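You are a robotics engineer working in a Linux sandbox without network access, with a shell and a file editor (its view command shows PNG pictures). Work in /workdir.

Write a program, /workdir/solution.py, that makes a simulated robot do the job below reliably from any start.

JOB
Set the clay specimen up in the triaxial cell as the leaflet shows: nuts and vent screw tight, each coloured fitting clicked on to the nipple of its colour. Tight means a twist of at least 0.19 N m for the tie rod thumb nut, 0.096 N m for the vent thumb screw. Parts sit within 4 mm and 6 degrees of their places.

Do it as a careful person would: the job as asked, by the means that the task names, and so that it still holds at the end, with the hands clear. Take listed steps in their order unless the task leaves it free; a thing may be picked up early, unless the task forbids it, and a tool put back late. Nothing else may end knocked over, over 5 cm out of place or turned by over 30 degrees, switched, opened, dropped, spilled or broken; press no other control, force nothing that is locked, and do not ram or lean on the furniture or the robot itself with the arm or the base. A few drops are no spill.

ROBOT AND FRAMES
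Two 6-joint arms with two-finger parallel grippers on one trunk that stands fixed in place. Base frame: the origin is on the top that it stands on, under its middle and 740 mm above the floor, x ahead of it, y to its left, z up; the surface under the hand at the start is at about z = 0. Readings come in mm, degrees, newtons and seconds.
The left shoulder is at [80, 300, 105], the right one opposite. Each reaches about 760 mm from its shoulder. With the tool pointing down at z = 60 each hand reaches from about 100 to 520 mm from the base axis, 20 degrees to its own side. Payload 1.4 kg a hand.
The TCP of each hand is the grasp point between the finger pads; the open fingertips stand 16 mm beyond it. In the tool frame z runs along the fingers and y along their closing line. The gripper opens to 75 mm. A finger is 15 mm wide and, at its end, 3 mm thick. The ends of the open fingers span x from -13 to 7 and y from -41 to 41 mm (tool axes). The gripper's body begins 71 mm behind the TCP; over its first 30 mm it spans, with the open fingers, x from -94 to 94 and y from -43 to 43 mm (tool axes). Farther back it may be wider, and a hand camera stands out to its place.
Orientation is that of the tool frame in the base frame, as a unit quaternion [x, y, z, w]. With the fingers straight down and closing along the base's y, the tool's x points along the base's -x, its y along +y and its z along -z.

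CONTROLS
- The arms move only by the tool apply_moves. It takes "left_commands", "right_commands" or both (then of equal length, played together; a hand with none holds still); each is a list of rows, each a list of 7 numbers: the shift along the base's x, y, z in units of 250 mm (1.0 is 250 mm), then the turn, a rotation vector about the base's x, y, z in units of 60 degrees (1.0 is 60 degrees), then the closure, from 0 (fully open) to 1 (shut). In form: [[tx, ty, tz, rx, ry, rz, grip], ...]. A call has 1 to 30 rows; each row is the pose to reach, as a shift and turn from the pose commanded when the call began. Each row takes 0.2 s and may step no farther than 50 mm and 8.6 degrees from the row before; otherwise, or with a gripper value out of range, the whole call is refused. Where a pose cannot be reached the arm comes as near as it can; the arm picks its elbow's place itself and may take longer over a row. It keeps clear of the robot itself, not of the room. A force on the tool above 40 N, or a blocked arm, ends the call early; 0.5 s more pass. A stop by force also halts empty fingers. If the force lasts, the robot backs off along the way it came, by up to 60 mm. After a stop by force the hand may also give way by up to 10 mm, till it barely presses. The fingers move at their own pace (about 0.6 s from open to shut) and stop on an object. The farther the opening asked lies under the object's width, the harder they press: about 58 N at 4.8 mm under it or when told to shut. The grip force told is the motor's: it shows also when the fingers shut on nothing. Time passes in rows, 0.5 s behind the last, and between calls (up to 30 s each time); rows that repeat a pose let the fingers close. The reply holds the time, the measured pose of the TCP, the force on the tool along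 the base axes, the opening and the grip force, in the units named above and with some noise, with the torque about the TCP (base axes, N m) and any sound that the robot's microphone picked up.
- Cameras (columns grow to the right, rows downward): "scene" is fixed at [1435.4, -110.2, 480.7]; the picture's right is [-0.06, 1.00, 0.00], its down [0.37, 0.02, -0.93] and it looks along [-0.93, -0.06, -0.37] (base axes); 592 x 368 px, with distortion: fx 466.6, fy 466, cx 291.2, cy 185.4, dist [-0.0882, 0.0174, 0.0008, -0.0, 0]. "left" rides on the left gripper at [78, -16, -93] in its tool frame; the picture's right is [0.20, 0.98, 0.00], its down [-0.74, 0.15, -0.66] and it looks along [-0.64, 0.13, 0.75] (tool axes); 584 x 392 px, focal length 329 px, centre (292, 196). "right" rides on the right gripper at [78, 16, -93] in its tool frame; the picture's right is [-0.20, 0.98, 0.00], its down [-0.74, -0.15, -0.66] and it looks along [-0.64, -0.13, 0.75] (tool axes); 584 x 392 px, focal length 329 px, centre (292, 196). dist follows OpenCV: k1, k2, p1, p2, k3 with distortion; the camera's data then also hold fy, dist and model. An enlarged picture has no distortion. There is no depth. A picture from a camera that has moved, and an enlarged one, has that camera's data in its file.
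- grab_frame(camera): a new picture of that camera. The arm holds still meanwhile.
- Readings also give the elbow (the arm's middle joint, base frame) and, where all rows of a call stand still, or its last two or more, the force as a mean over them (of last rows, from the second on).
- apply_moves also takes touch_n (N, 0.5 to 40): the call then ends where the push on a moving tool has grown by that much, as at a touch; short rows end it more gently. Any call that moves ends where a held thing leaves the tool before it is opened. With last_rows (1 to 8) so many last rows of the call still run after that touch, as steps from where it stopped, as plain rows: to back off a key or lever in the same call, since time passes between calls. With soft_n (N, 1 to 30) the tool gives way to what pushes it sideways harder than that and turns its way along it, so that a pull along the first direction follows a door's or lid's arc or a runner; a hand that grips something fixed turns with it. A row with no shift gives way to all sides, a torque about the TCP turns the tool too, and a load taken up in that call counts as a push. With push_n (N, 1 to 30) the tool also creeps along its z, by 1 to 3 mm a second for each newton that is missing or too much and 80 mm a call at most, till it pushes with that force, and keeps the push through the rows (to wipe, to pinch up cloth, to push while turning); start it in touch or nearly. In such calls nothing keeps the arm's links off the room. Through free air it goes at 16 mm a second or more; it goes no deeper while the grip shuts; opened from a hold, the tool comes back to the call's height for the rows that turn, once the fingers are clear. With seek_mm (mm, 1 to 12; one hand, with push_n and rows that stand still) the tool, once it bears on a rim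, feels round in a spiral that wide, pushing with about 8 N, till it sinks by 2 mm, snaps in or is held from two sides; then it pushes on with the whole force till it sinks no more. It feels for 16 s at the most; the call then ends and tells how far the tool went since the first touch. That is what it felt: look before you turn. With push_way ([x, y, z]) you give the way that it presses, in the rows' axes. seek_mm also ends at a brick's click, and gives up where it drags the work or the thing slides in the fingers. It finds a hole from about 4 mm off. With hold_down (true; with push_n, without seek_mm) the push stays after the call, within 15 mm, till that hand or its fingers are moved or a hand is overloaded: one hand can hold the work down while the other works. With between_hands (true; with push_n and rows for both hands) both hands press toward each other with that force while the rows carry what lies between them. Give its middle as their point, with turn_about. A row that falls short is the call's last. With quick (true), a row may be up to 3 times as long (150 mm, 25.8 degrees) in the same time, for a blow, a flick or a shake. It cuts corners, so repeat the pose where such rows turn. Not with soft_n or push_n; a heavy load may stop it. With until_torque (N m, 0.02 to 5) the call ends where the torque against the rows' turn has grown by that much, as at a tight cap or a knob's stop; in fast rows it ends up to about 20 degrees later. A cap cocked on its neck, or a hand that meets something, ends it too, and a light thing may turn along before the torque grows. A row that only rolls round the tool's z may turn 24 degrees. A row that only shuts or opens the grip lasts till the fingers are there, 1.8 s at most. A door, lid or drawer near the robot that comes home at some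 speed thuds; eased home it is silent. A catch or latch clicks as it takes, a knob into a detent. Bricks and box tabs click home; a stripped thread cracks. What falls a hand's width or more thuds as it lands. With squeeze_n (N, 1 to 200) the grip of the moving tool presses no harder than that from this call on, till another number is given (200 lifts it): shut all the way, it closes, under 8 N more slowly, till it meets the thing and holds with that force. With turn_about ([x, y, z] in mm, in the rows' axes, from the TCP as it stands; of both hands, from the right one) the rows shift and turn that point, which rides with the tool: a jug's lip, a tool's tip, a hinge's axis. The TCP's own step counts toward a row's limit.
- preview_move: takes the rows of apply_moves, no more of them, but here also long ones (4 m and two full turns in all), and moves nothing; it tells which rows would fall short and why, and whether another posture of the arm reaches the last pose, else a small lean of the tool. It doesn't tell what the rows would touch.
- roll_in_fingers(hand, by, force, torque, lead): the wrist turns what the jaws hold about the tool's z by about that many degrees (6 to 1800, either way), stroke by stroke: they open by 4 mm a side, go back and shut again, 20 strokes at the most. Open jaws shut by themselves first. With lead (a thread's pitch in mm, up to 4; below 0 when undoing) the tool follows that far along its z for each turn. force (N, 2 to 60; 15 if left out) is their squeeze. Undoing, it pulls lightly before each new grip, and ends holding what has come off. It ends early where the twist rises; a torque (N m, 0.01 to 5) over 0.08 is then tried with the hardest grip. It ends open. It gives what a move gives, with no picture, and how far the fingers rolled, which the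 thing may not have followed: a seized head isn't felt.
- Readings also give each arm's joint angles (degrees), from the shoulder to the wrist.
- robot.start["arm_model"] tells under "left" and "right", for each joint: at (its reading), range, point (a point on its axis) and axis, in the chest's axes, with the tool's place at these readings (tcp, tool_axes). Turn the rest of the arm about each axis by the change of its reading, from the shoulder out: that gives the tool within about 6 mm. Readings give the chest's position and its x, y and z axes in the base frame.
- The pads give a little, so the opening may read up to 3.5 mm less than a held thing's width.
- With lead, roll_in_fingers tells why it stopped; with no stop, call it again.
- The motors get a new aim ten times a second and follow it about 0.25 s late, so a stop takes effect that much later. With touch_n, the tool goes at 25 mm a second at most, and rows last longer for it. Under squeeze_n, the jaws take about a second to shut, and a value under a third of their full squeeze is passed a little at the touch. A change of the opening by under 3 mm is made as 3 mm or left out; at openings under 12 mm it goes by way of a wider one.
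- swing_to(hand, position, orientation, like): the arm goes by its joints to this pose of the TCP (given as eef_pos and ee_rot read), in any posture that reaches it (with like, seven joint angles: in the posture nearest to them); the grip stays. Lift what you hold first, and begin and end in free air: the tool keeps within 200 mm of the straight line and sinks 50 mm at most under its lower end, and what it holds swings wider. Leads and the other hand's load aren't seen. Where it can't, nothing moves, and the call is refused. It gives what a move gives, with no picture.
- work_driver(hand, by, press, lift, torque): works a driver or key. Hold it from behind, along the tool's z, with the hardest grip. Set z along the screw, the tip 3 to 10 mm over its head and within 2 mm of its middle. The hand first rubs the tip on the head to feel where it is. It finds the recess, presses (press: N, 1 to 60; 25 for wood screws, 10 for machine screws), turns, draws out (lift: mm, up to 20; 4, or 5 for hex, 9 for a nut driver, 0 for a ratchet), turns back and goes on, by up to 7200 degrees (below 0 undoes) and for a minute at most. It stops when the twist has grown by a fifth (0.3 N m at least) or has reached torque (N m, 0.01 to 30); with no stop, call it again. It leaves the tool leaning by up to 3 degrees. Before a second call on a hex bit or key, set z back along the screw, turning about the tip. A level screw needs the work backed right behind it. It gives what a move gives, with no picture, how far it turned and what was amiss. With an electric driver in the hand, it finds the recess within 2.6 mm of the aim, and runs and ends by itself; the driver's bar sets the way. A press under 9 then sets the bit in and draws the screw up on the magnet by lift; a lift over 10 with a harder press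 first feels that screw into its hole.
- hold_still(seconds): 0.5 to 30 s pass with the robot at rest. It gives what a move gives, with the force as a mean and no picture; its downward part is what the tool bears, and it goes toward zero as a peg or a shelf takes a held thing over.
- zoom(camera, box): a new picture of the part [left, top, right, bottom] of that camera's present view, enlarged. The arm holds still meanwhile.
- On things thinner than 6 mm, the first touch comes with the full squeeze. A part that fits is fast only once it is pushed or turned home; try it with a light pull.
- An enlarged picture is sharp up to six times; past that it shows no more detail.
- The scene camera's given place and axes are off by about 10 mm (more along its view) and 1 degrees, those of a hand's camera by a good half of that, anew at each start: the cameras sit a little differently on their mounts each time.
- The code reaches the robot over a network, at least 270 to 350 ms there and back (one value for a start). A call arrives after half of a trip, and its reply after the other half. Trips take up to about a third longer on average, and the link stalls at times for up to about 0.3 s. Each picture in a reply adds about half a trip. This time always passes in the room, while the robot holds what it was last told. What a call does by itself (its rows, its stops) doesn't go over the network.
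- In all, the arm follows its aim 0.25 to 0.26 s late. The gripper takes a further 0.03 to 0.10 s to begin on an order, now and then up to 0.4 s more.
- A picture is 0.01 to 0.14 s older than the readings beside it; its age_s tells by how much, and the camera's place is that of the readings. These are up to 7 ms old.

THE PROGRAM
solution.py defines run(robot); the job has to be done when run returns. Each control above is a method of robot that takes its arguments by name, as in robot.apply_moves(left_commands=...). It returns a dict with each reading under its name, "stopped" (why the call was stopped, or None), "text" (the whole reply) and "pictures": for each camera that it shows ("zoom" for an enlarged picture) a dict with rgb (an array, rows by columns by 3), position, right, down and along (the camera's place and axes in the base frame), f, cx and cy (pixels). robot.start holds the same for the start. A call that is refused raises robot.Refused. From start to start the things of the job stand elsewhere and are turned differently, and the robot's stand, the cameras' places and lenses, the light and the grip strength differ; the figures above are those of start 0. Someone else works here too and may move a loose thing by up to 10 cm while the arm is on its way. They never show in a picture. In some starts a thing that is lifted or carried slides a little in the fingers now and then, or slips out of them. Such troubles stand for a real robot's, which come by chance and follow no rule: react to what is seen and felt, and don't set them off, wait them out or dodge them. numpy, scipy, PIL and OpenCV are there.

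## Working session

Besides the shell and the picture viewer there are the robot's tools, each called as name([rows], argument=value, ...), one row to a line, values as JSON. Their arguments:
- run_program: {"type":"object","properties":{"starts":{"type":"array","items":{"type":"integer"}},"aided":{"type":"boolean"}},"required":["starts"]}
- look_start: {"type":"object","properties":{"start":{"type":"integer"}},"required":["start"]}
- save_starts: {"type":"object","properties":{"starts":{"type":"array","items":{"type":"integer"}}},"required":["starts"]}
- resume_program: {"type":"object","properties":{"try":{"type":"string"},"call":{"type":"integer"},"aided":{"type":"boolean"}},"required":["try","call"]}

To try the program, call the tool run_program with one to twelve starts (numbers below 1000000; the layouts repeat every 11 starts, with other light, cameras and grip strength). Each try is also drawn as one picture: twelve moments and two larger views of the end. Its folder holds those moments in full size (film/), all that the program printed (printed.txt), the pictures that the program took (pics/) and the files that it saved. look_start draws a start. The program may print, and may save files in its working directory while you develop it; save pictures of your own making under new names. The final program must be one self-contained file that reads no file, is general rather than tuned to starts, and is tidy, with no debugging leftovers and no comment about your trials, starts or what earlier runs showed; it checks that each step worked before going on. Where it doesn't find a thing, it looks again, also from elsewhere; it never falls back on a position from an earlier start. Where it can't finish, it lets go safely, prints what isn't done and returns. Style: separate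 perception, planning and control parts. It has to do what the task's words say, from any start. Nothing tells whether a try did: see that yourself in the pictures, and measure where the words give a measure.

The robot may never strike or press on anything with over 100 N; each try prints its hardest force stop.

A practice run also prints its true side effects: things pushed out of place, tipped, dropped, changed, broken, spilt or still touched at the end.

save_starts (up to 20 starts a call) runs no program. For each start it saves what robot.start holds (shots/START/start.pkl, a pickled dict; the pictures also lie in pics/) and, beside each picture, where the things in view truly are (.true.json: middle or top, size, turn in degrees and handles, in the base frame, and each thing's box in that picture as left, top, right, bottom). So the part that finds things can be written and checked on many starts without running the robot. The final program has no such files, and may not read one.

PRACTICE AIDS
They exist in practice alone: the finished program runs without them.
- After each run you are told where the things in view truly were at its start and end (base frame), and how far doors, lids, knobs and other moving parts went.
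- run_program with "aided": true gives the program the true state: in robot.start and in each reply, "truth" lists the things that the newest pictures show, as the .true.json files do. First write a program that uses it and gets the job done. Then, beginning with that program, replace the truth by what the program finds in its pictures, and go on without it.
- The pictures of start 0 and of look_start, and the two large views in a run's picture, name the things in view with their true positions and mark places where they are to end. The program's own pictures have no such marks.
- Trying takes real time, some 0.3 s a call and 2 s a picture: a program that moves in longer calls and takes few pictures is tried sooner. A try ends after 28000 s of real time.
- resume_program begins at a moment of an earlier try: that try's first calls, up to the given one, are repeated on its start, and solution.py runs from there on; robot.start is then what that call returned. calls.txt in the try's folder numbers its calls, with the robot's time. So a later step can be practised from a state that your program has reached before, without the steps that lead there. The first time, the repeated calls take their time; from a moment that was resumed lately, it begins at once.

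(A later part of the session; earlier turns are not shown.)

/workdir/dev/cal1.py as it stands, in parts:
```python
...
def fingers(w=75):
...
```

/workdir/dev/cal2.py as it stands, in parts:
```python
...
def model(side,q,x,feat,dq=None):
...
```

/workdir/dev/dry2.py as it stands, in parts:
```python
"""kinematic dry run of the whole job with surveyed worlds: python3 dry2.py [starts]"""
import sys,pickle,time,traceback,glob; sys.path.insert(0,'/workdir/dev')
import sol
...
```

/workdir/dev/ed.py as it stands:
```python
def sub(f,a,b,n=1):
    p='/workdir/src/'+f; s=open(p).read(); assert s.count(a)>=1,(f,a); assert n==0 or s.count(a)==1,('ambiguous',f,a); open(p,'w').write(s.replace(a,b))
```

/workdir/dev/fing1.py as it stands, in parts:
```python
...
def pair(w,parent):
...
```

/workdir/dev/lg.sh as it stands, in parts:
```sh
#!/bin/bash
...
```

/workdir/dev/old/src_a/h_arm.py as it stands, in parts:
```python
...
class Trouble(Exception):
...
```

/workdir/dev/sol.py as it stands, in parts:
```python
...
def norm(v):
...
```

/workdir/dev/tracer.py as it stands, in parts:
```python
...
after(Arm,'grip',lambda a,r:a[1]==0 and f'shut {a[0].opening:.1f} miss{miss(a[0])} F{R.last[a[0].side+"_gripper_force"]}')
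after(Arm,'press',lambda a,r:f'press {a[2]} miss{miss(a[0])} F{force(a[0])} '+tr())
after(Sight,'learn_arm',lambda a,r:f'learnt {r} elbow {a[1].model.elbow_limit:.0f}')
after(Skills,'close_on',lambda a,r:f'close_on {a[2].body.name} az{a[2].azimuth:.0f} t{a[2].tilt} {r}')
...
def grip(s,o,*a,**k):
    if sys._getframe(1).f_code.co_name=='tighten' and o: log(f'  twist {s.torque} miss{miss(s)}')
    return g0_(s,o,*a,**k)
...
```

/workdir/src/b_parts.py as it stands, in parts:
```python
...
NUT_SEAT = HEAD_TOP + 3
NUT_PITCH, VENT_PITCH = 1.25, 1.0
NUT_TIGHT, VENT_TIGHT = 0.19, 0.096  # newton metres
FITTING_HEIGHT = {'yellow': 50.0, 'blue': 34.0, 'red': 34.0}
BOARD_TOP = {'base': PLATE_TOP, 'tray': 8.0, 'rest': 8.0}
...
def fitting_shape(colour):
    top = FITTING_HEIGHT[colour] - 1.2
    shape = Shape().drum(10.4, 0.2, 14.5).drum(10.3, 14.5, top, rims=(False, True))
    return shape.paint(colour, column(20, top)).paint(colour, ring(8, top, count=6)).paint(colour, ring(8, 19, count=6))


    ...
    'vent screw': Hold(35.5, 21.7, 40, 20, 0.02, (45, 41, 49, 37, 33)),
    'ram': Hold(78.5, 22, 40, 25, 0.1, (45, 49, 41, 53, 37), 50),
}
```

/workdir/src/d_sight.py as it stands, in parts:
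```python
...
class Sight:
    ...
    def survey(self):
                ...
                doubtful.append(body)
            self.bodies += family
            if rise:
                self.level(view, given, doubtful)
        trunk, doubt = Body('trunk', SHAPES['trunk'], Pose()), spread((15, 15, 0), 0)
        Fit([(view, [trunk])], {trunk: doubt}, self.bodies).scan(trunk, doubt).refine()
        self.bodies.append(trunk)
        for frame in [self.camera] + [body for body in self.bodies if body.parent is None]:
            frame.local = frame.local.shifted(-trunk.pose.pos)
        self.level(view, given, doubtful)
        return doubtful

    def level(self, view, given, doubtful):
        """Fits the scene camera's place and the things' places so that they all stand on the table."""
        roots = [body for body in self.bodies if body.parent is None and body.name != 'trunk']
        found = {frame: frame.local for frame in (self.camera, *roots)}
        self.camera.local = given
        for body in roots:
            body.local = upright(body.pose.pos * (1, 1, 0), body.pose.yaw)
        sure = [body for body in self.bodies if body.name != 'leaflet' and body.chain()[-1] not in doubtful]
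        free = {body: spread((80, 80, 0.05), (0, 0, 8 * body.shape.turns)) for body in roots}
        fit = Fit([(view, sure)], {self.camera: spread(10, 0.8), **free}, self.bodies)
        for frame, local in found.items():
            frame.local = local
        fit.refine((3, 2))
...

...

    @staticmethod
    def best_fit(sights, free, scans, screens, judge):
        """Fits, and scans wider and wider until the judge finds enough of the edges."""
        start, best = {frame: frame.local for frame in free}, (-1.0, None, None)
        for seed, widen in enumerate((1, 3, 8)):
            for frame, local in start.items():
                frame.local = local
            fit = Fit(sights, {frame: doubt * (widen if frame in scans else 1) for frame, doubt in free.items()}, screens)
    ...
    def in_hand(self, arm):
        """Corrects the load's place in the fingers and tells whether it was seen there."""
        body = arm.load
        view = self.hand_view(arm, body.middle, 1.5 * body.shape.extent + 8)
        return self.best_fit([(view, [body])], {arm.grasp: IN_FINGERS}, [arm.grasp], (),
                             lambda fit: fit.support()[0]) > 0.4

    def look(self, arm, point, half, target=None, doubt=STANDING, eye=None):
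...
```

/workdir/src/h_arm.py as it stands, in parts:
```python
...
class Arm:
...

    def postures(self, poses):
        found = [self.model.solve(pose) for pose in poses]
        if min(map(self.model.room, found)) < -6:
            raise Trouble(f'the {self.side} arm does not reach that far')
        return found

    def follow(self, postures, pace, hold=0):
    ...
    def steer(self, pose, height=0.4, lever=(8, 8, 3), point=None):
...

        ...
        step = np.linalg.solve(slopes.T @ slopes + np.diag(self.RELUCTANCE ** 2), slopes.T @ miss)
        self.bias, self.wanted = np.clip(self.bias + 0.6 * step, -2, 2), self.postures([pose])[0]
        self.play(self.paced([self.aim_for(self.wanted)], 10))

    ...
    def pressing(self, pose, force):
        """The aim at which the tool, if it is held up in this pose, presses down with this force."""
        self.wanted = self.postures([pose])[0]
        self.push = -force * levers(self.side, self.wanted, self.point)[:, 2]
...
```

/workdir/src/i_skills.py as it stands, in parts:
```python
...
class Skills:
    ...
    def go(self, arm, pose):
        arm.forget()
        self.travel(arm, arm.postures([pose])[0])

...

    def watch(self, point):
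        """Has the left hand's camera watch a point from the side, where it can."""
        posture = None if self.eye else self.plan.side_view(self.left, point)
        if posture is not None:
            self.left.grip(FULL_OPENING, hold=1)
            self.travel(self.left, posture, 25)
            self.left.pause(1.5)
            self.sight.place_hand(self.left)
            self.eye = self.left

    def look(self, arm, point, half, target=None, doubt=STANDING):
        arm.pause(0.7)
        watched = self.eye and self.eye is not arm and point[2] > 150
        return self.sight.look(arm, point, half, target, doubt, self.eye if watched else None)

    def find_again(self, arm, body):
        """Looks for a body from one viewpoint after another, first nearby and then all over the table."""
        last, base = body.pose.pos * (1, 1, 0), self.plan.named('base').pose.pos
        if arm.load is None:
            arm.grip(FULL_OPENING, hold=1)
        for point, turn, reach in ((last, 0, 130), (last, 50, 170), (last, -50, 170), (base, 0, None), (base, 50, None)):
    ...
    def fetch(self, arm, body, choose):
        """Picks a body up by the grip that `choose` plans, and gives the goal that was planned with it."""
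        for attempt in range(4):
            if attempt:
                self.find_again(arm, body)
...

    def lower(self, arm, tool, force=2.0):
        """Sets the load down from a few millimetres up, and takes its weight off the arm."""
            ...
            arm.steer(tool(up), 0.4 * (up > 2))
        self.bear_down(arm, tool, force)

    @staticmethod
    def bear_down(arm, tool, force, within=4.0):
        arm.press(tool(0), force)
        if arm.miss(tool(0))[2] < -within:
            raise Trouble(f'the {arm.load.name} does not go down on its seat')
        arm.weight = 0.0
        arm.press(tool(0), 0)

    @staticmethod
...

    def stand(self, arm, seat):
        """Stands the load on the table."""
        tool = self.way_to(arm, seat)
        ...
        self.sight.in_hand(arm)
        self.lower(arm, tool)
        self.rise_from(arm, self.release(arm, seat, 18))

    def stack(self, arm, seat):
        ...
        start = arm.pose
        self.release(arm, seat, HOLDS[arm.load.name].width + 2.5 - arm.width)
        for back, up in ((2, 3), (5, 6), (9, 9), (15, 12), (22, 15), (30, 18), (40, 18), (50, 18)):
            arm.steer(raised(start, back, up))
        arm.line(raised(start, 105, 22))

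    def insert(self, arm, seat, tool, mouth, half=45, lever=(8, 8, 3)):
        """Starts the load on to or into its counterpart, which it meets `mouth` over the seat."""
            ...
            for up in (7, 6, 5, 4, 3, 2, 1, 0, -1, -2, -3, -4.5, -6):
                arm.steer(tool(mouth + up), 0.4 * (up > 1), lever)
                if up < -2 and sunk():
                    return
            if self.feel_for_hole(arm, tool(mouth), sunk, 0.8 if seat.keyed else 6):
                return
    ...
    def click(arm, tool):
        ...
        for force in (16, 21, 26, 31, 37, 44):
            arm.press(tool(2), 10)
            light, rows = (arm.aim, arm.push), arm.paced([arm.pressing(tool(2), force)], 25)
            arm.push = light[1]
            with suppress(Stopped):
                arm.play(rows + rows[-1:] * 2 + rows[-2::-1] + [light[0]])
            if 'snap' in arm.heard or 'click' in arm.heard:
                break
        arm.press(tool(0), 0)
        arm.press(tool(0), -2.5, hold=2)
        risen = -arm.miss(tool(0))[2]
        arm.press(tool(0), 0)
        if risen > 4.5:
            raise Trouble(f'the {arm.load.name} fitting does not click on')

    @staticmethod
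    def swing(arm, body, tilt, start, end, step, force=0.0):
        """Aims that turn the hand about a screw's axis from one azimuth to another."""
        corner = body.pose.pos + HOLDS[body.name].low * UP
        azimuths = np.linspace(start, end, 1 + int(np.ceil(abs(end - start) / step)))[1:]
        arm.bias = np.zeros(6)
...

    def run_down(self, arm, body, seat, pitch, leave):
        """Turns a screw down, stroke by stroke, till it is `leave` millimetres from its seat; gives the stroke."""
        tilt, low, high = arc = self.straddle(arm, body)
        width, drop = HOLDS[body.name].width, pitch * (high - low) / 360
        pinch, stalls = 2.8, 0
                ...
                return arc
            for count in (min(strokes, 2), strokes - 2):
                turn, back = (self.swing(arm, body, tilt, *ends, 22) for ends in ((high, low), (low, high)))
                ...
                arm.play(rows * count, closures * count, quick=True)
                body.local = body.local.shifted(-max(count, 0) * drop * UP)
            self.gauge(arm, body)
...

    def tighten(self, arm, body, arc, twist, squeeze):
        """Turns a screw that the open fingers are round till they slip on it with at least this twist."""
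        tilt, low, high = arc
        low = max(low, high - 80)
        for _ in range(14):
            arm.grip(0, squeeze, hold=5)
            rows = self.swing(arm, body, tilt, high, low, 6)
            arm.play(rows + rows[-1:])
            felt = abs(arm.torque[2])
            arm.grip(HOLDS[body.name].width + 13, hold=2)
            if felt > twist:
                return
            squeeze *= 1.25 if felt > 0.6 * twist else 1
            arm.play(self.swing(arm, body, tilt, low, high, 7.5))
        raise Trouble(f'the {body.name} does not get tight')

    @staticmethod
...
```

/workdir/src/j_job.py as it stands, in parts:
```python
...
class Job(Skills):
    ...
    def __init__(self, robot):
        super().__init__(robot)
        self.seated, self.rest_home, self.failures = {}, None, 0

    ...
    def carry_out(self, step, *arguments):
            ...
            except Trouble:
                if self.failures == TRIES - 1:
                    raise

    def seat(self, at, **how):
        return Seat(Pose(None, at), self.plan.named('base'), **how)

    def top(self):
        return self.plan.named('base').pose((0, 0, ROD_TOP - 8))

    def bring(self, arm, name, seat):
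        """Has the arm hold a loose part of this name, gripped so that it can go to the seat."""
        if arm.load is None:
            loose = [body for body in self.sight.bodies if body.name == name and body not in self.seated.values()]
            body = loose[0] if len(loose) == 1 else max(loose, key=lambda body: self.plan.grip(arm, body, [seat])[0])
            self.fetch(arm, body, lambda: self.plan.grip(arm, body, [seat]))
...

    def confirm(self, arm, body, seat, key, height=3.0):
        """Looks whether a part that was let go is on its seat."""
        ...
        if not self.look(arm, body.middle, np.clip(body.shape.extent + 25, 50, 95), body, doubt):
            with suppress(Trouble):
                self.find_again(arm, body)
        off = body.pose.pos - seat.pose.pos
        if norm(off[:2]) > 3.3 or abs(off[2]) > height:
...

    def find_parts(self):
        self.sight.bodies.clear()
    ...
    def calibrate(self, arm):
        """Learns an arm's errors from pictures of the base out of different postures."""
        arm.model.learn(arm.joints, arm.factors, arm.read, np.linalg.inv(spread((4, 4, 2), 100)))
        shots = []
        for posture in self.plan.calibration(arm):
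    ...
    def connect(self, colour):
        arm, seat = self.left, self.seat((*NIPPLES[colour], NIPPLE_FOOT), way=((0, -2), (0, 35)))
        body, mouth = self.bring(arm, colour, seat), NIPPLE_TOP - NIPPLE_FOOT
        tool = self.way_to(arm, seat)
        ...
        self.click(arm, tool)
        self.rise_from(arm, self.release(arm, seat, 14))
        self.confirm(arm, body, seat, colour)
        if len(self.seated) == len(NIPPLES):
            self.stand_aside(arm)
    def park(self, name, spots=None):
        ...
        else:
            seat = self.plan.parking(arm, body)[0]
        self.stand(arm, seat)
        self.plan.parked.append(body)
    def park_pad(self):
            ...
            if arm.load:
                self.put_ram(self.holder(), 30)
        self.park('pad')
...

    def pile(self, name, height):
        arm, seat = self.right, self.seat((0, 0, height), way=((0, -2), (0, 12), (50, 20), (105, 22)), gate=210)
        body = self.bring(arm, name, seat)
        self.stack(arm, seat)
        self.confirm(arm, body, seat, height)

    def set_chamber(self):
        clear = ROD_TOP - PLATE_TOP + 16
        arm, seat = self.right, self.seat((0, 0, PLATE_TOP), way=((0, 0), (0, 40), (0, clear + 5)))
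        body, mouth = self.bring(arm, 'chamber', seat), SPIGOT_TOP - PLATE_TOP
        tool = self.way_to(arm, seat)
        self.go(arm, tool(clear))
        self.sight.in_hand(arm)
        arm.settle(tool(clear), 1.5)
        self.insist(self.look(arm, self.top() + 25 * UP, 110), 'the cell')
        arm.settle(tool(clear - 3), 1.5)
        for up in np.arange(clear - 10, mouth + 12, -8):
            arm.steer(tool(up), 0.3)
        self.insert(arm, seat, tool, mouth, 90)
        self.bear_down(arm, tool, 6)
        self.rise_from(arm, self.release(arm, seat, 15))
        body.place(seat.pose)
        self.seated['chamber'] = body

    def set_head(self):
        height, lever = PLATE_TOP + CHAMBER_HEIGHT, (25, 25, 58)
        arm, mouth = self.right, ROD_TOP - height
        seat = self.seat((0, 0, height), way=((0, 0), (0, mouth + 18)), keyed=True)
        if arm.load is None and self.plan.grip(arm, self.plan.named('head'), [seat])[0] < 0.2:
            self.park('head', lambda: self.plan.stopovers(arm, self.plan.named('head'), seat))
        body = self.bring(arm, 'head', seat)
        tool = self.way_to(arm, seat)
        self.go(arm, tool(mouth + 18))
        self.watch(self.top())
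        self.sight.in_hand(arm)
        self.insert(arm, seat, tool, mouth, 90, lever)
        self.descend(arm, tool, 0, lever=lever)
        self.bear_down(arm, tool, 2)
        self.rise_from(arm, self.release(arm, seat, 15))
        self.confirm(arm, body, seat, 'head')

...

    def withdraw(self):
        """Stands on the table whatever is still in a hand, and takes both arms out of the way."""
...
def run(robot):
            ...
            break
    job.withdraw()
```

View /workdir/v/a.png

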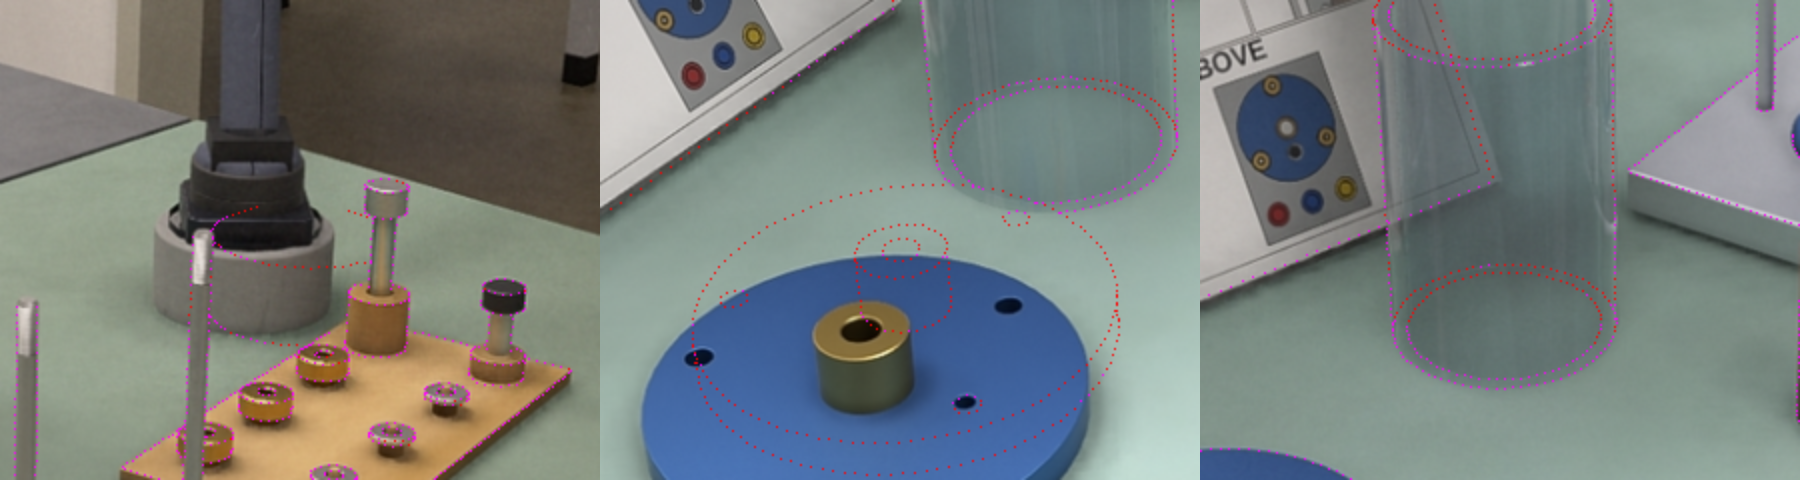

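```bash
cd /workdir/dev; cat > /tmp/e1.py <<'EOF'
import sys; sys.path.insert(0,'/workdir/dev')
from ed import sub
sub('b_parts.py','''    top = FITTING_HEIGHT[colour] - 1.2
    shape = Shape().drum(10.4, 0.2, 14.5).drum(10.3, 14.5, top, rims=(False, True))
''','''    top = FITTING_HEIGHT[colour] - 1.4
    shape = Shape().drum(10.5, 0.2, 14.4).drum(10.5, 15.4, top)
    shape.drum(8.9, top, top + 1.4, rims=(False, True), outline=False)
''')
sub('d_sight.py','''            self.bodies += family
            if rise:
                self.level(view, given, doubtful)
        trunk, doubt = Body('trunk', SHAPES['trunk'], Pose()), spread((15, 15, 0), 0)
        Fit([(view, [trunk])], {trunk: doubt}, self.bodies).scan(trunk, doubt).refine()
        self.bodies.append(trunk)
        for frame in [self.camera] + [body for body in self.bodies if body.parent is None]:
            frame.local = frame.local.shifted(-trunk.pose.pos)
        self.level(view, given, doubtful)
        return doubtful
''','''            self.bodies += family
            if rise:
                self.level(view, given, doubtful)
        for body in doubtful[:]:
            family = body.family(self.bodies)
            if Search([view], family, [other for other in self.bodies if other not in family]).run(*TABLE_AREA, 2) > FOUND:
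                doubtful.remove(body)
        self.centre_on_trunk(view)
        self.level(view, given, doubtful)
        return doubtful

    def centre_on_trunk(self, view):
        """Finds the foot of the robot's trunk and shifts the scene so that it is at the origin."""
        trunk, found = Body('trunk', SHAPES['trunk'], Pose()), []
        for side in range(-48, 49, 12):
            trunk.place(Pose(None, (0, side, 0)))
            fit = Fit([(view, [trunk])], {trunk: spread((15, 15, 0), 0)}, self.bodies)
            found.append((fit.scan(trunk, spread((15, 6, 0), 0)).refine().support()[0], trunk.pose))
        trunk.place(max(found, key=lambda pair: pair[0])[1])
        self.bodies.append(trunk)
        for frame in [self.camera] + [body for body in self.bodies if body.parent is None]:
            frame.local = frame.local.shifted(-trunk.pose.pos)
''')
sub('d_sight.py','''        """Corrects the load's place in the fingers and tells whether it was seen there."""
        body = arm.load
        view = self.hand_view(arm, body.middle, 1.5 * body.shape.extent + 8)
        return self.best_fit([(view, [body])], {arm.grasp: IN_FINGERS}, [arm.grasp], (),
                             lambda fit: fit.support()[0]) > 0.4
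''','''        """Corrects the load's place in the fingers. Glass does not show well enough against the room for that."""
        body = arm.load
        if body.shape.opaque:
            view = self.hand_view(arm, body.middle, 1.5 * body.shape.extent + 8)
            self.best_fit([(view, [body])], {arm.grasp: IN_FINGERS}, [arm.grasp], (), lambda fit: fit.support()[0])
''')
sub('h_arm.py','''    def postures(self, poses):
        found = [self.model.solve(pose) for pose in poses]
        if min(map(self.model.room, found)) < -6:
            raise Trouble(f'the {self.side} arm does not reach that far')
        return found
''','''    def posture_for(self, pose):
        """The true posture for a pose. Where that is too far off, the tool leans outward a little."""
        crosswise = unit(np.cross(pose.pos - arm_root(self.side), UP))
        for lean in range(13):
            posture = self.model.solve(pose.turned(lean * DEG * crosswise, pose(self.point)))
            if self.model.room(posture) > -4:
                return posture
        raise Trouble(f'the {self.side} arm does not reach that far')

    def postures(self, poses):
        return [self.posture_for(pose) for pose in poses]
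''')
sub('h_arm.py',"self.postures([pose])[0]\n        self.play","self.posture_for(pose)\n        self.play")
sub('h_arm.py',"self.wanted = self.postures([pose])[0]","self.wanted = self.posture_for(pose)")
sub('i_skills.py',"arm.postures([pose])[0]","arm.posture_for(pose)")
# the eye
sub('i_skills.py','''    def watch(self, point):
        """Has the left hand's camera watch a point from the side, where it can."""
        posture = None if self.eye else self.plan.side_view(self.left, point)
        if posture is not None:
            self.left.grip(FULL_OPENING, hold=1)
            self.travel(self.left, posture, 25)
            self.left.pause(1.5)
            self.sight.place_hand(self.left)
            self.eye = self.left
''','''    def watch(self, point):
        """Has the left hand's camera watch a point from the side, where it can."""
        posture = None if self.eye else self.plan.side_view(self.left, point)
        if posture is not None:
            try:
                self.left.grip(FULL_OPENING, hold=1)
                self.travel(self.left, posture, 25)
            except Trouble:
                return self.stand_aside(self.left)
            self.left.pause(1.5)
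            self.sight.place_hand(self.left)
            self.eye = self.left

    def stop_watching(self):
        if self.eye:
            self.stand_aside(self.eye)
''')
sub('i_skills.py','''        last, base = body.pose.pos * (1, 1, 0), self.plan.named('base').pose.pos
''','''        last, base = body.pose.pos * (1, 1, 0), self.plan.named('base').pose.pos
        self.stop_watching()
''')
sub('i_skills.py','''        for attempt in range(4):
            if attempt:''','''        self.stop_watching()
        for attempt in range(4):
            if attempt:''')
sub('i_skills.py','''    def lower(self, arm, tool, force=2.0):''','''    def lower(self, arm, tool, within=4.0):''')
sub('i_skills.py','''        self.bear_down(arm, tool, force)

''','''        self.bear_down(arm, tool, 2, within)

''')
sub('i_skills.py','''        if arm.miss(tool(0))[2] < -within:
            raise Trouble(f'the {arm.load.name} does not go down on its seat')
        arm.weight = 0.0
        arm.press(tool(0), 0)
''','''        proud = -arm.miss(tool(0))[2]
        if proud > within:
            raise Trouble(f'the {arm.load.name} does not go down on its seat')
        arm.weight = 0.0
        arm.press(tool(proud - 1), 0)
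''')
sub('i_skills.py','''    def stand(self, arm, seat):
        """Stands the load on the table."""''','''    def stand(self, arm, seat, within=14.0):
        """Stands the load on the table, whose height is less sure far from the cell."""''')
sub('i_skills.py','''        self.lower(arm, tool)
        self.rise_from(arm, self.release(arm, seat, 18))''','''        self.lower(arm, tool, within)
        self.rise_from(arm, self.release(arm, seat, 18))''')
sub('i_skills.py','''                arm.steer(tool(mouth + up), 0.4 * (up > 1), lever)
                if up < -2 and sunk():
''','''                arm.steer(tool(mouth + up), 0.4 * (up > 1), lever)
                self.check_free(arm, tool(mouth + up))
                if up < -2 and sunk():
''')
sub('i_skills.py','''    @staticmethod
    def feel_for_hole(''','''    @staticmethod
    def check_free(arm, pose):
        if norm(arm.miss(pose)) > 15:
            raise Trouble(f'the {arm.load.name} is caught on its way down')

    @staticmethod
    def feel_for_hole(''')
sub('i_skills.py','''            arm.press(tool(2), 10)
            light, rows = (arm.aim, arm.push), arm.paced([arm.pressing(tool(2), force)], 25)
            arm.push = light[1]
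            with suppress(Stopped):
                arm.play(rows + rows[-1:] * 2 + rows[-2::-1] + [light[0]])
            if 'snap' in arm.heard or 'click' in arm.heard:
                break
        arm.press(tool(0), 0)
        arm.press(tool(0), -2.5, hold=2)
        risen = -arm.miss(tool(0))[2]
        arm.press(tool(0), 0)
        if risen > 4.5:
''','''            with suppress(Stopped):
                arm.press(tool(2), 10)
                light, rows = (arm.aim, arm.push), arm.paced([arm.pressing(tool(2), force)], 25)
                arm.push = light[1]
                arm.play(rows + rows[-1:] * 2 + rows[-2::-1] + [light[0]])
            heard = 'snap' in arm.heard or 'click' in arm.heard
            if heard:
                break
        risen = 0.0 if heard else np.inf
        with suppress(Stopped):
            arm.press(tool(0), 0)
            arm.press(tool(0), -3, hold=2)
            risen = -arm.miss(tool(0))[2]
            arm.press(tool(0), 0)
        if risen > (6 if heard else 1.5):
''')
sub('i_skills.py','''            for count in (min(strokes, 2), strokes - 2):''','''            for done in range(0, strokes, 2):
                count = min(strokes - done, 2)''')
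sub('i_skills.py',"-max(count, 0) * drop","-count * drop")
sub('i_skills.py','''        """Turns a screw that the open fingers are round till they slip on it with at least this twist."""
        tilt, low, high = arc
        low = max(low, high - 80)
        for _ in range(14):
            arm.grip(0, squeeze, hold=5)
            rows = self.swing(arm, body, tilt, high, low, 6)
            arm.play(rows + rows[-1:])
            felt = abs(arm.torque[2])
            arm.grip(HOLDS[body.name].width + 13, hold=2)
            if felt > twist:
                return
            squeeze *= 1.25 if felt > 0.6 * twist else 1
            arm.play(self.swing(arm, body, tilt, low, high, 7.5))
        raise Trouble(f'the {body.name} does not get tight')
''','''        """Turns a screw that the open fingers are round till it takes this twist."""
        tilt, low, high = arc
        for _ in range(12):
            arm.grip(0, squeeze, hold=5)
            try:
                rows = self.swing(arm, body, tilt, high, low, 6)
                arm.play(rows + rows[-1:], until_torque=twist)
            except Stopped as stop:
                if 'torque' in str(stop):
                    return
                raise
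            finally:
                arm.grip(HOLDS[body.name].width + 13, hold=2)
            arm.play(self.swing(arm, body, tilt, low, high, 7.5))
        raise Trouble(f'the {body.name} does not get tight')
''')
EOF
python3 /tmp/e1.py; grep -n "torque\|twist" /workdir/runs/0[0-5]*/printed.txt | grep -i "stopped\|grown" | head -3; cat dry2.py | head -80
```

```text
/workdir/runs/003_start10/printed.txt:2:0.511256217956543 dict_keys(['stopped', 'text', 'clock', 'left_eef_pos', 'left_ee_rot', 'left_ft_force', 'left_mean force', 'left_ft_torque', 'left_gripper_width', 'left_gripper_force', 'left_joint angles', 'left_elbow', 'right_eef_pos', 'right_ee_rot', 'right_ft_force', 'right_mean force', 'right_ft_torque', 'right_gripper_width', 'right_gripper_force', 'right_joint angles', 'right_elbow', "left joints allow a turn about the tool's z of", 'chest position', 'chest axes', 'pictures']) dict_keys([]) clock: 0.9
"""kinematic dry run of the whole job with surveyed worlds: python3 dry2.py [starts]"""
import sys,pickle,time,traceback,glob; sys.path.insert(0,'/workdir/dev')
import sol
from sol import *
np.set_printoptions(precision=1,suppress=True,linewidth=170)
M=pickle.load(open('/workdir/dev/models.pkl','rb'))
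class Rb:
    class Refused(Exception): pass
    def __init__(s,st): s.start=pickle.load(open(f'/workdir/shots/{st%11}/start.pkl','rb')); s.t=0; s.calls=0
J=None; V='-v' in sys.argv
def play(a,aims,closures=None,**o):
    if not len(aims): return
    k=3 if o.get('quick') else 1; P=[tool_pose(a.side,q) for q in [a.aim]+list(aims)]
    for p,q in zip(P,P[1:]):
        d,t=apart(p,q); assert d<=50*k and t<=8.6*k,('row',d,t)
    if closures: a.closure=closures[-1]
    a.aim=aims[-1]; a.robot.t+=len(aims)*.2+.9; a.robot.calls+=1
    a.joints=a.model.reading(a.wanted,a.weight,a.push); a.opening=75*(1-a.closure)
    if a.opening<1: a.opening=a.width if a.load else HOLDS[J.tgt.name].width-1.5
    a.heard='snap'; a.torque=np.array([0,0,.3]); a.locate()
Arm.play=play; Arm.pause=lambda a,s:None; Arm.resync=lambda a:None
for n in('look','in_hand','place_hand'): setattr(Sight,n,lambda *a,**k:True)
def find_again(s,a,b): raise Trouble('find_again '+b.name)
Skills.find_again=find_again
def wrap_(cls,name,show):
    f=getattr(cls,name)
    def g(s,*a,**k):
        r=f(s,*a,**k); show(s,a,r); return r
    setattr(cls,name,g)
OUT=[]
def gs(r): return 'NONE' if r[1] is None else f'{r[0]:.2f} az{r[1].azimuth:.0f} t{r[1].tilt}'+(f' s{r[1].side}' if r[1].side else '')
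wrap_(Planner,'grip',lambda s,a,r:OUT.append(gs(r)+(f' @{r[2].pose.pos[:2].round()}' if r[2] and not r[2].parent else '')))
wrap_(Planner,'slide',lambda s,a,r:OUT.append(gs(r)+(f' {a[1].pose.pos[:2].round()},{a[1].pose.yaw/DEG:.0f}->{r[2].pos[:2].round()},{r[2].yaw/DEG:.0f}' if r[2] else '')))
wrap_(Planner,'azimuth',lambda s,a,r:OUT.append(f'->az{r:.0f}'))
wrap_(Planner,'arc',lambda s,a,r:OUT.append(f'arc{r and tuple(map(int,r))}'))
wrap_(Planner,'side_view',lambda s,a,r:OUT.append('EYE'+('none' if r is None else str(a[0].model.chain(r)[0].pos.round()) if V else '')))
wrap_(Planner,'hook',lambda s,a,r:OUT.append(f'hook{len(r[0])} tilt{np.arccos(-r[0][0].axis[2])/DEG:.0f} {r[1].pos[:2].round()},{r[1].yaw/DEG:.0f}'))
wrap_(Skills,'stand_aside',lambda s,a,r:OUT.append('aside'))
co=Skills.close_on
def close_on(s,a,g): s.tgt=g.body; return co(s,a,g)
Skills.close_on=close_on
st=Skills.straddle
def straddle(s,a,b): s.tgt=b; return st(s,a,b)
Skills.straddle=straddle
def setup(s):
    global J
    rb=Rb(s); J=Job(rb); W,cam,_=pickle.load(open(f'/workdir/dev/sw{s}.pkl','rb'))
    for b in W: b.shape=SHAPES[b.name]
    J.sight.bodies+=W+[Body('rods',SHAPES['rods'],Pose(),next(b for b in W if b.name=='base'))]
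    for a in(J.left,J.right): a.model,a.camera.local=M[s,a.side]; a.locate(); a.wanted=a.posture
    J.plan.mark_table(); J.rest_home=J.plan.named('rest').pose; J.stand_aside(J.right); OUT.clear(); return J
if __name__=='__main__':
  for s in [int(x) for x in sys.argv[1:] if x[0]!='-'] or range(11,22):
    J=setup(s); T=time.process_time(); print('== layout',s%11)
    for name,*step in J.steps()[1:]:
        t=time.process_time(); OUT.clear(); err=''
        try: step[0](*step[1:])
        except Trouble as e: err='!!! '+str(e)+' '+'>'.join(f'{f.name}' for f in traceback.extract_tb(e.__traceback__)[1:])
        except Exception: traceback.print_exc(); err='!!! crash'
        if V or err or '-p' in sys.argv: print(f'  {name}: {time.process_time()-t:.0f}s',*OUT,err,flush=True)
        if err: break
    else: J.withdraw()
    print('  cpu',round(time.process_time()-T),'sim',round(J.right.robot.t),'calls',J.right.robot.calls,flush=True)
```

```bash
cd /workdir/dev; python3 - <<'EOF'
s=open('/workdir/src/j_job.py').read()
def sub(a,b):
    global s
    assert s.count(a)==1,(s.count(a),a); s=s.replace(a,b)
def between(a,b,new):
    global s
    i=s.index(a); j=s.index(b,i); s=s[:i]+new+s[j:]
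sub("self.seated, self.rest_home, self.failures = {}, None, 0","self.seated, self.unseen, self.rest_home, self.failures = {}, [], None, 0")
sub('''                if self.failures == TRIES - 1:
                    raise
''','''                if self.failures == TRIES - 1:
                    raise
                with suppress(Trouble):
                    self.stop_watching()
''')
sub('''    def top(self):
        return self.plan.named('base').pose((0, 0, ROD_TOP - 8))
''','''    def top(self):
        return self.plan.named('base').pose((0, 0, ROD_TOP - 8))

    def watch_top(self):
        """After repeated troubles the left arm stays away, as it may be what hinders the right one."""
        if self.failures < TRIES - 1:
            self.watch(self.top())
''')
between('    def confirm(','    def find_parts(','''    def install(self, name, seat, put, height=3.0):
        """Has `put` take a part to its seat, unless one has got there before, and looks whether it is there."""
        def on_seat(part):
            off = part.pose.pos - seat.pose.pos
            return part.name == name and part is not arm.load and norm(off[:2]) < 3.3 and abs(off[2]) < height

        arm = self.right
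        body = next(filter(on_seat, self.sight.bodies), None) or put(name, seat)
        doubt = spread(1.5, (1, 1, 0.5 * body.shape.turns))
        for _ in range(2):
            if self.look(arm, body.middle, np.clip(body.shape.extent + 25, 50, 95), body, doubt):
                break
            arm.line(raised(arm.pose, 15, 10))
        else:
            try:
                self.find_again(arm, body)
            except Trouble:
                self.unseen.append(name)
        if not on_seat(body):
            raise Trouble(f'the {name} is not on its seat')
        self.seated[name, tuple(seat.local.pos)] = body

    def occupant(self, name, seat):
        return self.seated[name, tuple(seat.local.pos)]

''')
sub('''        arm.model.learn(arm.joints, arm.factors, arm.read, np.linalg.inv(spread((4, 4, 2), 100)))
''','''        arm.model = ArmModel(arm.side)
        arm.locate()
        arm.model.learn(arm.joints, arm.factors, arm.read, np.linalg.inv(spread((4, 4, 2), 100)))
''')
between("        body, mouth = self.bring(arm, colour, seat)","        if len(self.seated) == len(NIPPLES)",'''        if colour not in self.seated:
            body, mouth = self.bring(arm, colour, seat), NIPPLE_TOP - NIPPLE_FOOT
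            tool = self.way_to(arm, seat)
            self.go(arm, tool(mouth + 20))
            self.sight.in_hand(arm)
            self.insert(arm, seat, tool, mouth, 55)
            self.descend(arm, tool, 2)
            self.click(arm, tool)
            self.seated[colour] = body
        if arm.load:
            self.rise_from(arm, self.release(arm, seat, 14))
''')
sub("            seat = self.plan.parking(arm, body)[0]\n        self.stand","            seats = self.plan.parking(arm, body)\n            seat = seats[self.failures % len(seats)]\n        self.stand")
sub("self.put_ram(self.holder(), 30)","self.put_ram('ram', self.holder())")
between("    def pile(self, name, height):","    def withdraw(",'''    def pile(self, name, height):
        seat = self.seat((0, 0, height), way=((0, -2), (0, 12), (50, 20), (105, 22)), gate=210)
        self.install(name, seat, self.put_on_pile)

    def put_on_pile(self, name, seat):
        self.bring(self.right, name, seat)
        return self.stack(self.right, seat)

    def set_chamber(self):
        seat = self.seat((0, 0, PLATE_TOP), way=((0, 0), (0, 40), (0, ROD_TOP - PLATE_TOP + 21)))
        self.install('chamber', seat, self.put_chamber)

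    def put_chamber(self, name, seat):
        arm, clear, mouth = self.right, ROD_TOP - PLATE_TOP + 16, SPIGOT_TOP - PLATE_TOP
        self.bring(arm, name, seat)
        tool = self.way_to(arm, seat)
        self.go(arm, tool(clear))
        self.watch_top()
        arm.settle(tool(clear), 1.5)
        if self.eye:
            self.insist(self.look(arm, self.top() + 25 * UP, 110), 'the cell')
        arm.settle(tool(clear - 3), 1.5)
        for up in np.arange(clear - 10, mouth + 12, -8):
            arm.steer(tool(up), 0.3)
            self.check_free(arm, tool(up))
        self.insert(arm, seat, tool, mouth, 90)
        self.bear_down(arm, tool, 6, 5.5)
        return self.leave(arm, seat)

    def set_head(self):
        height = PLATE_TOP + CHAMBER_HEIGHT
        self.install('head', self.seat((0, 0, height), way=((0, 0), (0, ROD_TOP - height + 18)), keyed=True), self.put_head)

    def put_head(self, name, seat):
        arm, head, lever = self.right, self.plan.named(name), (25, 25, 58)
        if arm.load is None and self.plan.grip(arm, head, [seat])[0] < 0.2:
            self.park(name, lambda: self.plan.stopovers(arm, head, seat))
        tool = self.start_on(name, seat, ROD_TOP - seat.local.pos[2], 90, lever)
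        self.descend(arm, tool, 0, lever=lever)
        self.bear_down(arm, tool, 2)
        return self.leave(arm, seat)

    def start_on(self, name, seat, mouth, half=45, lever=(8, 8, 3)):
        """Fetches a part and starts it on the rods or in its hole; gives its way."""
        arm = self.right
        self.bring(arm, name, seat)
        tool = self.way_to(arm, seat)
        self.go(arm, tool(mouth + 17))
        if seat.parent.name == 'base':
            self.watch_top()
        self.sight.in_hand(arm)
        self.insert(arm, seat, tool, mouth, half, lever)
        return tool

    def rod_seat(self, rod, height):
        return self.seat((*RODS[rod], height), way=((0, 18), (0, ROD_TOP - height + 18)))

    def set_washer(self, rod):
        self.install('washer', self.rod_seat(rod, HEAD_TOP), self.put_washer)

    def put_washer(self, name, seat):
        arm = self.right
        self.descend(arm, self.start_on(name, seat, ROD_TOP - HEAD_TOP), 5)
        body = self.release(arm, seat)
        body.place(seat.pose)
        arm.line(raised(arm.pose, 0, 36), 10)
        return body

    def put_screw(self, name, seat):
        """Starts a nut or the vent screw and turns it a little under a light push, so that its thread takes."""
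        arm, (mouth, height) = self.right, THREADS[name][:2]
        tool, foot = self.start_on(name, seat, mouth), seat.pose.pos
        self.descend(arm, tool, height)
        with suppress(Stopped):
            arm.press(tool(height), 2.5)
            poses = [tool(height).turned(turn * DEG * UP, foot) for turn in self.plan.free_turn(arm, tool(height), foot)]
            arm.play([arm.pressing(pose, 2.5) for pose in poses])
            arm.press(poses[-1], 0)
        return self.leave(arm, seat, height)

    def start_nut(self, rod):
        self.install('nut', self.rod_seat(rod, NUT_SEAT), self.put_screw, 11)

    def run_nut(self, rod):
        """A nut that bears on the head before the others are near it would tip the head."""
        seat = self.rod_seat(rod, NUT_SEAT)
        self.run_down(self.right, self.occupant('nut', seat), seat, 0.5)
        self.rise_from(self.right, self.occupant('nut', seat))

    def tighten_nut(self, rod):
        arm, body = self.right, self.occupant('nut', self.rod_seat(rod, NUT_SEAT))
        self.tighten(arm, body, self.straddle(arm, body))
        self.rise_from(arm, body)

    def vent_seat(self):
        return self.seat((*VENT_HOLE, HEAD_TOP - 8), way=((0, 3), (0, 28)))

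    def start_vent(self):
        self.install('vent screw', self.vent_seat(), self.put_screw, 7.5)

    def tighten_vent(self):
        arm, body = self.right, self.occupant('vent screw', self.vent_seat())
        self.tighten(arm, body, self.run_down(arm, body, self.vent_seat(), 0.1))
        self.rise_from(arm, body)

    def set_ram(self):
        self.install('ram', self.seat((0, 0, RAM_FOOT), way=((0, 0), (0, BOSS_MOUTH - RAM_FOOT + 18))), self.put_ram)

    def put_ram(self, name, seat):
        arm, mouth = self.right, BOSS_MOUTH - RAM_FOOT if seat.parent.name == 'base' else HOLDER_DEPTH
        tool = self.start_on(name, seat, mouth)
        self.descend(arm, tool, 0)
        self.bear_down(arm, tool, 1.5)
        return self.leave(arm, seat)

''')
sub('''                with suppress(Trouble):
                    self.stand(arm, self.plan.parking(arm, arm.load)[0])
''','''                with suppress(Trouble):
                    self.stand(arm, self.plan.parking(arm, arm.load)[0], np.inf)
''')
sub('''    job.withdraw()
''','''    job.withdraw()
    if job.unseen:
        print('Put in place, but not seen there afterwards:', ', '.join(job.unseen))
''')
open('/workdir/src/j_job.py','w').write(s)
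EOF
cat > /tmp/e2.py <<'EOF'
import sys; sys.path.insert(0,'/workdir/dev')
from ed import sub
sub('b_parts.py','''NUT_PITCH, VENT_PITCH = 1.25, 1.0
NUT_TIGHT, VENT_TIGHT = 0.19, 0.096  # newton metres
''','''RAM_FOOT, BOSS_MOUTH, HOLDER_DEPTH = PEDESTAL_TOP + 108, HEAD_TOP - HEAD_THICK + BOSS_TOP, 30.0
''')
sub('b_parts.py','''    'ram': Hold(78.5, 22, 40, 25, 0.1, (45, 49, 41, 53, 37), 50),
}''','''    'ram': Hold(78.5, 22, 40, 25, 0.1, (45, 49, 41, 53, 37), 50),
}


class Thread(NamedTuple):
    """How a nut or screw goes on. Heights are those of its foot over its seat."""
    mouth: float    # where it meets its counterpart
    start: float    # where the thread takes
    pitch: float
    tight: float    # newton metres that the job asks for
    squeeze: float  # newtons with which the fingers give that twist without slipping


THREADS = {'nut': Thread(ROD_TOP - NUT_SEAT, 7.0, 1.25, 0.19, FULL_SQUEEZE), 'vent screw': Thread(8.0, 5.8, 1.0, 0.096, 40)}
TWIST_TO_SPARE = 0.08''')
sub('i_skills.py','''    def stand(self, arm, seat, within''','''    def leave(self, arm, seat, height=0.0):
        """Lets go of a load that its guide holds this high over its seat, and lifts the hand clear."""
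        body = self.release(arm, seat, 14)
        body.place(upright(seat.pose.pos + height * UP, body.pose.yaw))
        self.rise_from(arm, body)
        return body

    def stand(self, arm, seat, within''')
sub('i_skills.py',"        self.release(arm, seat, HOLDS[arm.load.name].width + 2.5 - arm.width)","        body = self.release(arm, seat, HOLDS[arm.load.name].width + 2.5 - arm.width)")
sub('i_skills.py',"        arm.line(raised(start, 105, 22))\n","        arm.line(raised(start, 105, 22))\n        return body\n")
sub('i_skills.py',"def run_down(self, arm, body, seat, pitch, leave):","def run_down(self, arm, body, seat, leave):")
sub('i_skills.py',"HOLDS[body.name].width, pitch * (high","HOLDS[body.name].width, THREADS[body.name].pitch * (high")
sub('i_skills.py','''    def tighten(self, arm, body, arc, twist, squeeze):
        """Turns a screw that the open fingers are round till it takes this twist."""
        tilt, low, high = arc
''','''    def tighten(self, arm, body, arc):
        """Turns a screw that the open fingers are round till the robot stops for the twist that it takes."""
        (tilt, low, high), thread = arc, THREADS[body.name]
''')
sub('i_skills.py',"arm.grip(0, squeeze, hold=5)","arm.grip(0, thread.squeeze, hold=5)")
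sub('i_skills.py',"until_torque=twist)","until_torque=thread.tight + TWIST_TO_SPARE)")
sub('i_skills.py',"if 'torque' in str(stop):","if 'torque' in str(stop) or 'twist' in str(stop):")
sub('j_job.py',"            self.rise_from(arm, self.release(arm, seat, 14))","            self.leave(arm, seat)")
EOF
python3 /tmp/e2.py; python3 - <<'EOF'
s=open('/workdir/dev/dry2.py').read()
s=s.replace("    a.heard='snap';","    if 'until_torque' in o: a.locate(); raise Stopped('torque')\n    a.heard='snap';")
open('/workdir/dev/dry2.py','w').write(s)
s=open('/workdir/dev/tracer.py').read()
s=s.replace("log(f'  twist {s.torque} miss{miss(s)}')","log(f'  twist {s.torque[2]:.2f} miss{miss(s)} az{bearing(ahead(s.pose))/DEG:.0f}')")
s=s.replace("after(Sight,'learn_arm'","after(Sight,'centre_on_trunk',lambda a,r:None)\nafter(Sight,'learn_arm'")
s=s.replace("f'press {a[2]} miss{miss(a[0])} F{force(a[0])} '","f'press {a[2]} miss{miss(a[0])} F{force(a[0])} tilt{np.arccos(-a[0].pose.axis[2])/DEG:.0f}/{np.arccos(-a[1].axis[2])/DEG:.0f} '")
open('/workdir/dev/tracer.py','w').write(s)
EOF
cd /workdir; python3 dev/build.py; export OMP_NUM_THREADS=1; (timeout 500 python3 dev/dry2.py 11 12 13 14 15 16 > /tmp/o1 2>&1 &  timeout 500 python3 dev/dry2.py 17 18 19 20 21 > /tmp/o2 2>&1; wait); cat /tmp/o1 /tmp/o2 | paste - - | cut -c1-250
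```

```text
== layout 0	  cpu 33 sim 1415 calls 742
== layout 1	  cpu 42 sim 1434 calls 755
== layout 2	  cpu 34 sim 1391 calls 736
== layout 3	  cpu 33 sim 1410 calls 740
== layout 4	  cpu 42 sim 1420 calls 739
== layout 5	  cpu 42 sim 1392 calls 737
== layout 6	  cpu 35 sim 1410 calls 737
== layout 7	  cpu 32 sim 1416 calls 737
== layout 8	  cpu 28 sim 1416 calls 749
== layout 9	  cpu 34 sim 1386 calls 738
== layout 10	  cpu 40 sim 1486 calls 790
```

```bash
cd /workdir
export OMP_NUM_THREADS=1; cat > /tmp/a.py <<'EOF'
import sys; sys.path.insert(0,'/workdir/dev')
from rp import *
import glob,time
for s in map(int,sys.argv[1:]):
    J,name,a,k=load(62,s,1); S=J.sight; t=time.process_time(); d=S.survey()
    T=json.load(open(glob.glob(f'/workdir/shots/{s%11}/**/*scene*.true.json',recursive=True)[0]))['things']
    e=lambda n,m:(J.plan.named(n).pose.pos[:2]-[x for x in T if m in x['name']][0]['centre'][:2]).round(1)
    print(s,[b.name for b in d],e('head','head'),e('chamber','chamber'),e('specimen','specimen'),round(time.process_time()-t),flush=True)
EOF
(timeout 400 python3 /tmp/a.py 110 120 221 22 26 & timeout 400 python3 /tmp/a.py 29 111 119 223 230; wait)
```

```text
110 [] [-3.3 -2.5] [-3.3 -1.3] [-2.9 -1.3] 10
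29 [] [-5.4 -1.3] [-4.4  0.4] [-3.8 -0.3] 10
111 [] [-5.1 -3. ] [-5.6 -1. ] [-4.2 -1.9] 10
120 [] [-4.1  1.1] [-4.9  2.3] [-2.9  1.6] 13
119 [] [-6.6 -0.7] [-7.3  0.1] [-5.1  0.4] 11
221 ['chamber'] [-2.4  1.8] [-4.   1.7] [-3.2  2.5] 18
223 [] [-0.5  3.7] [-1.3  3.9] [-1.8  3.3] 11
230 [] [-7.2 -5.6] [-7.2 -3.8] [-3.3 -5. ] 10
22 [] [-5.7 -2.1] [-5.8 -0.5] [-4.8 -0.7] 11
26 [] [-9.1 -4. ] [-7.9 -2.4] [-5.2 -2.2] 9
```

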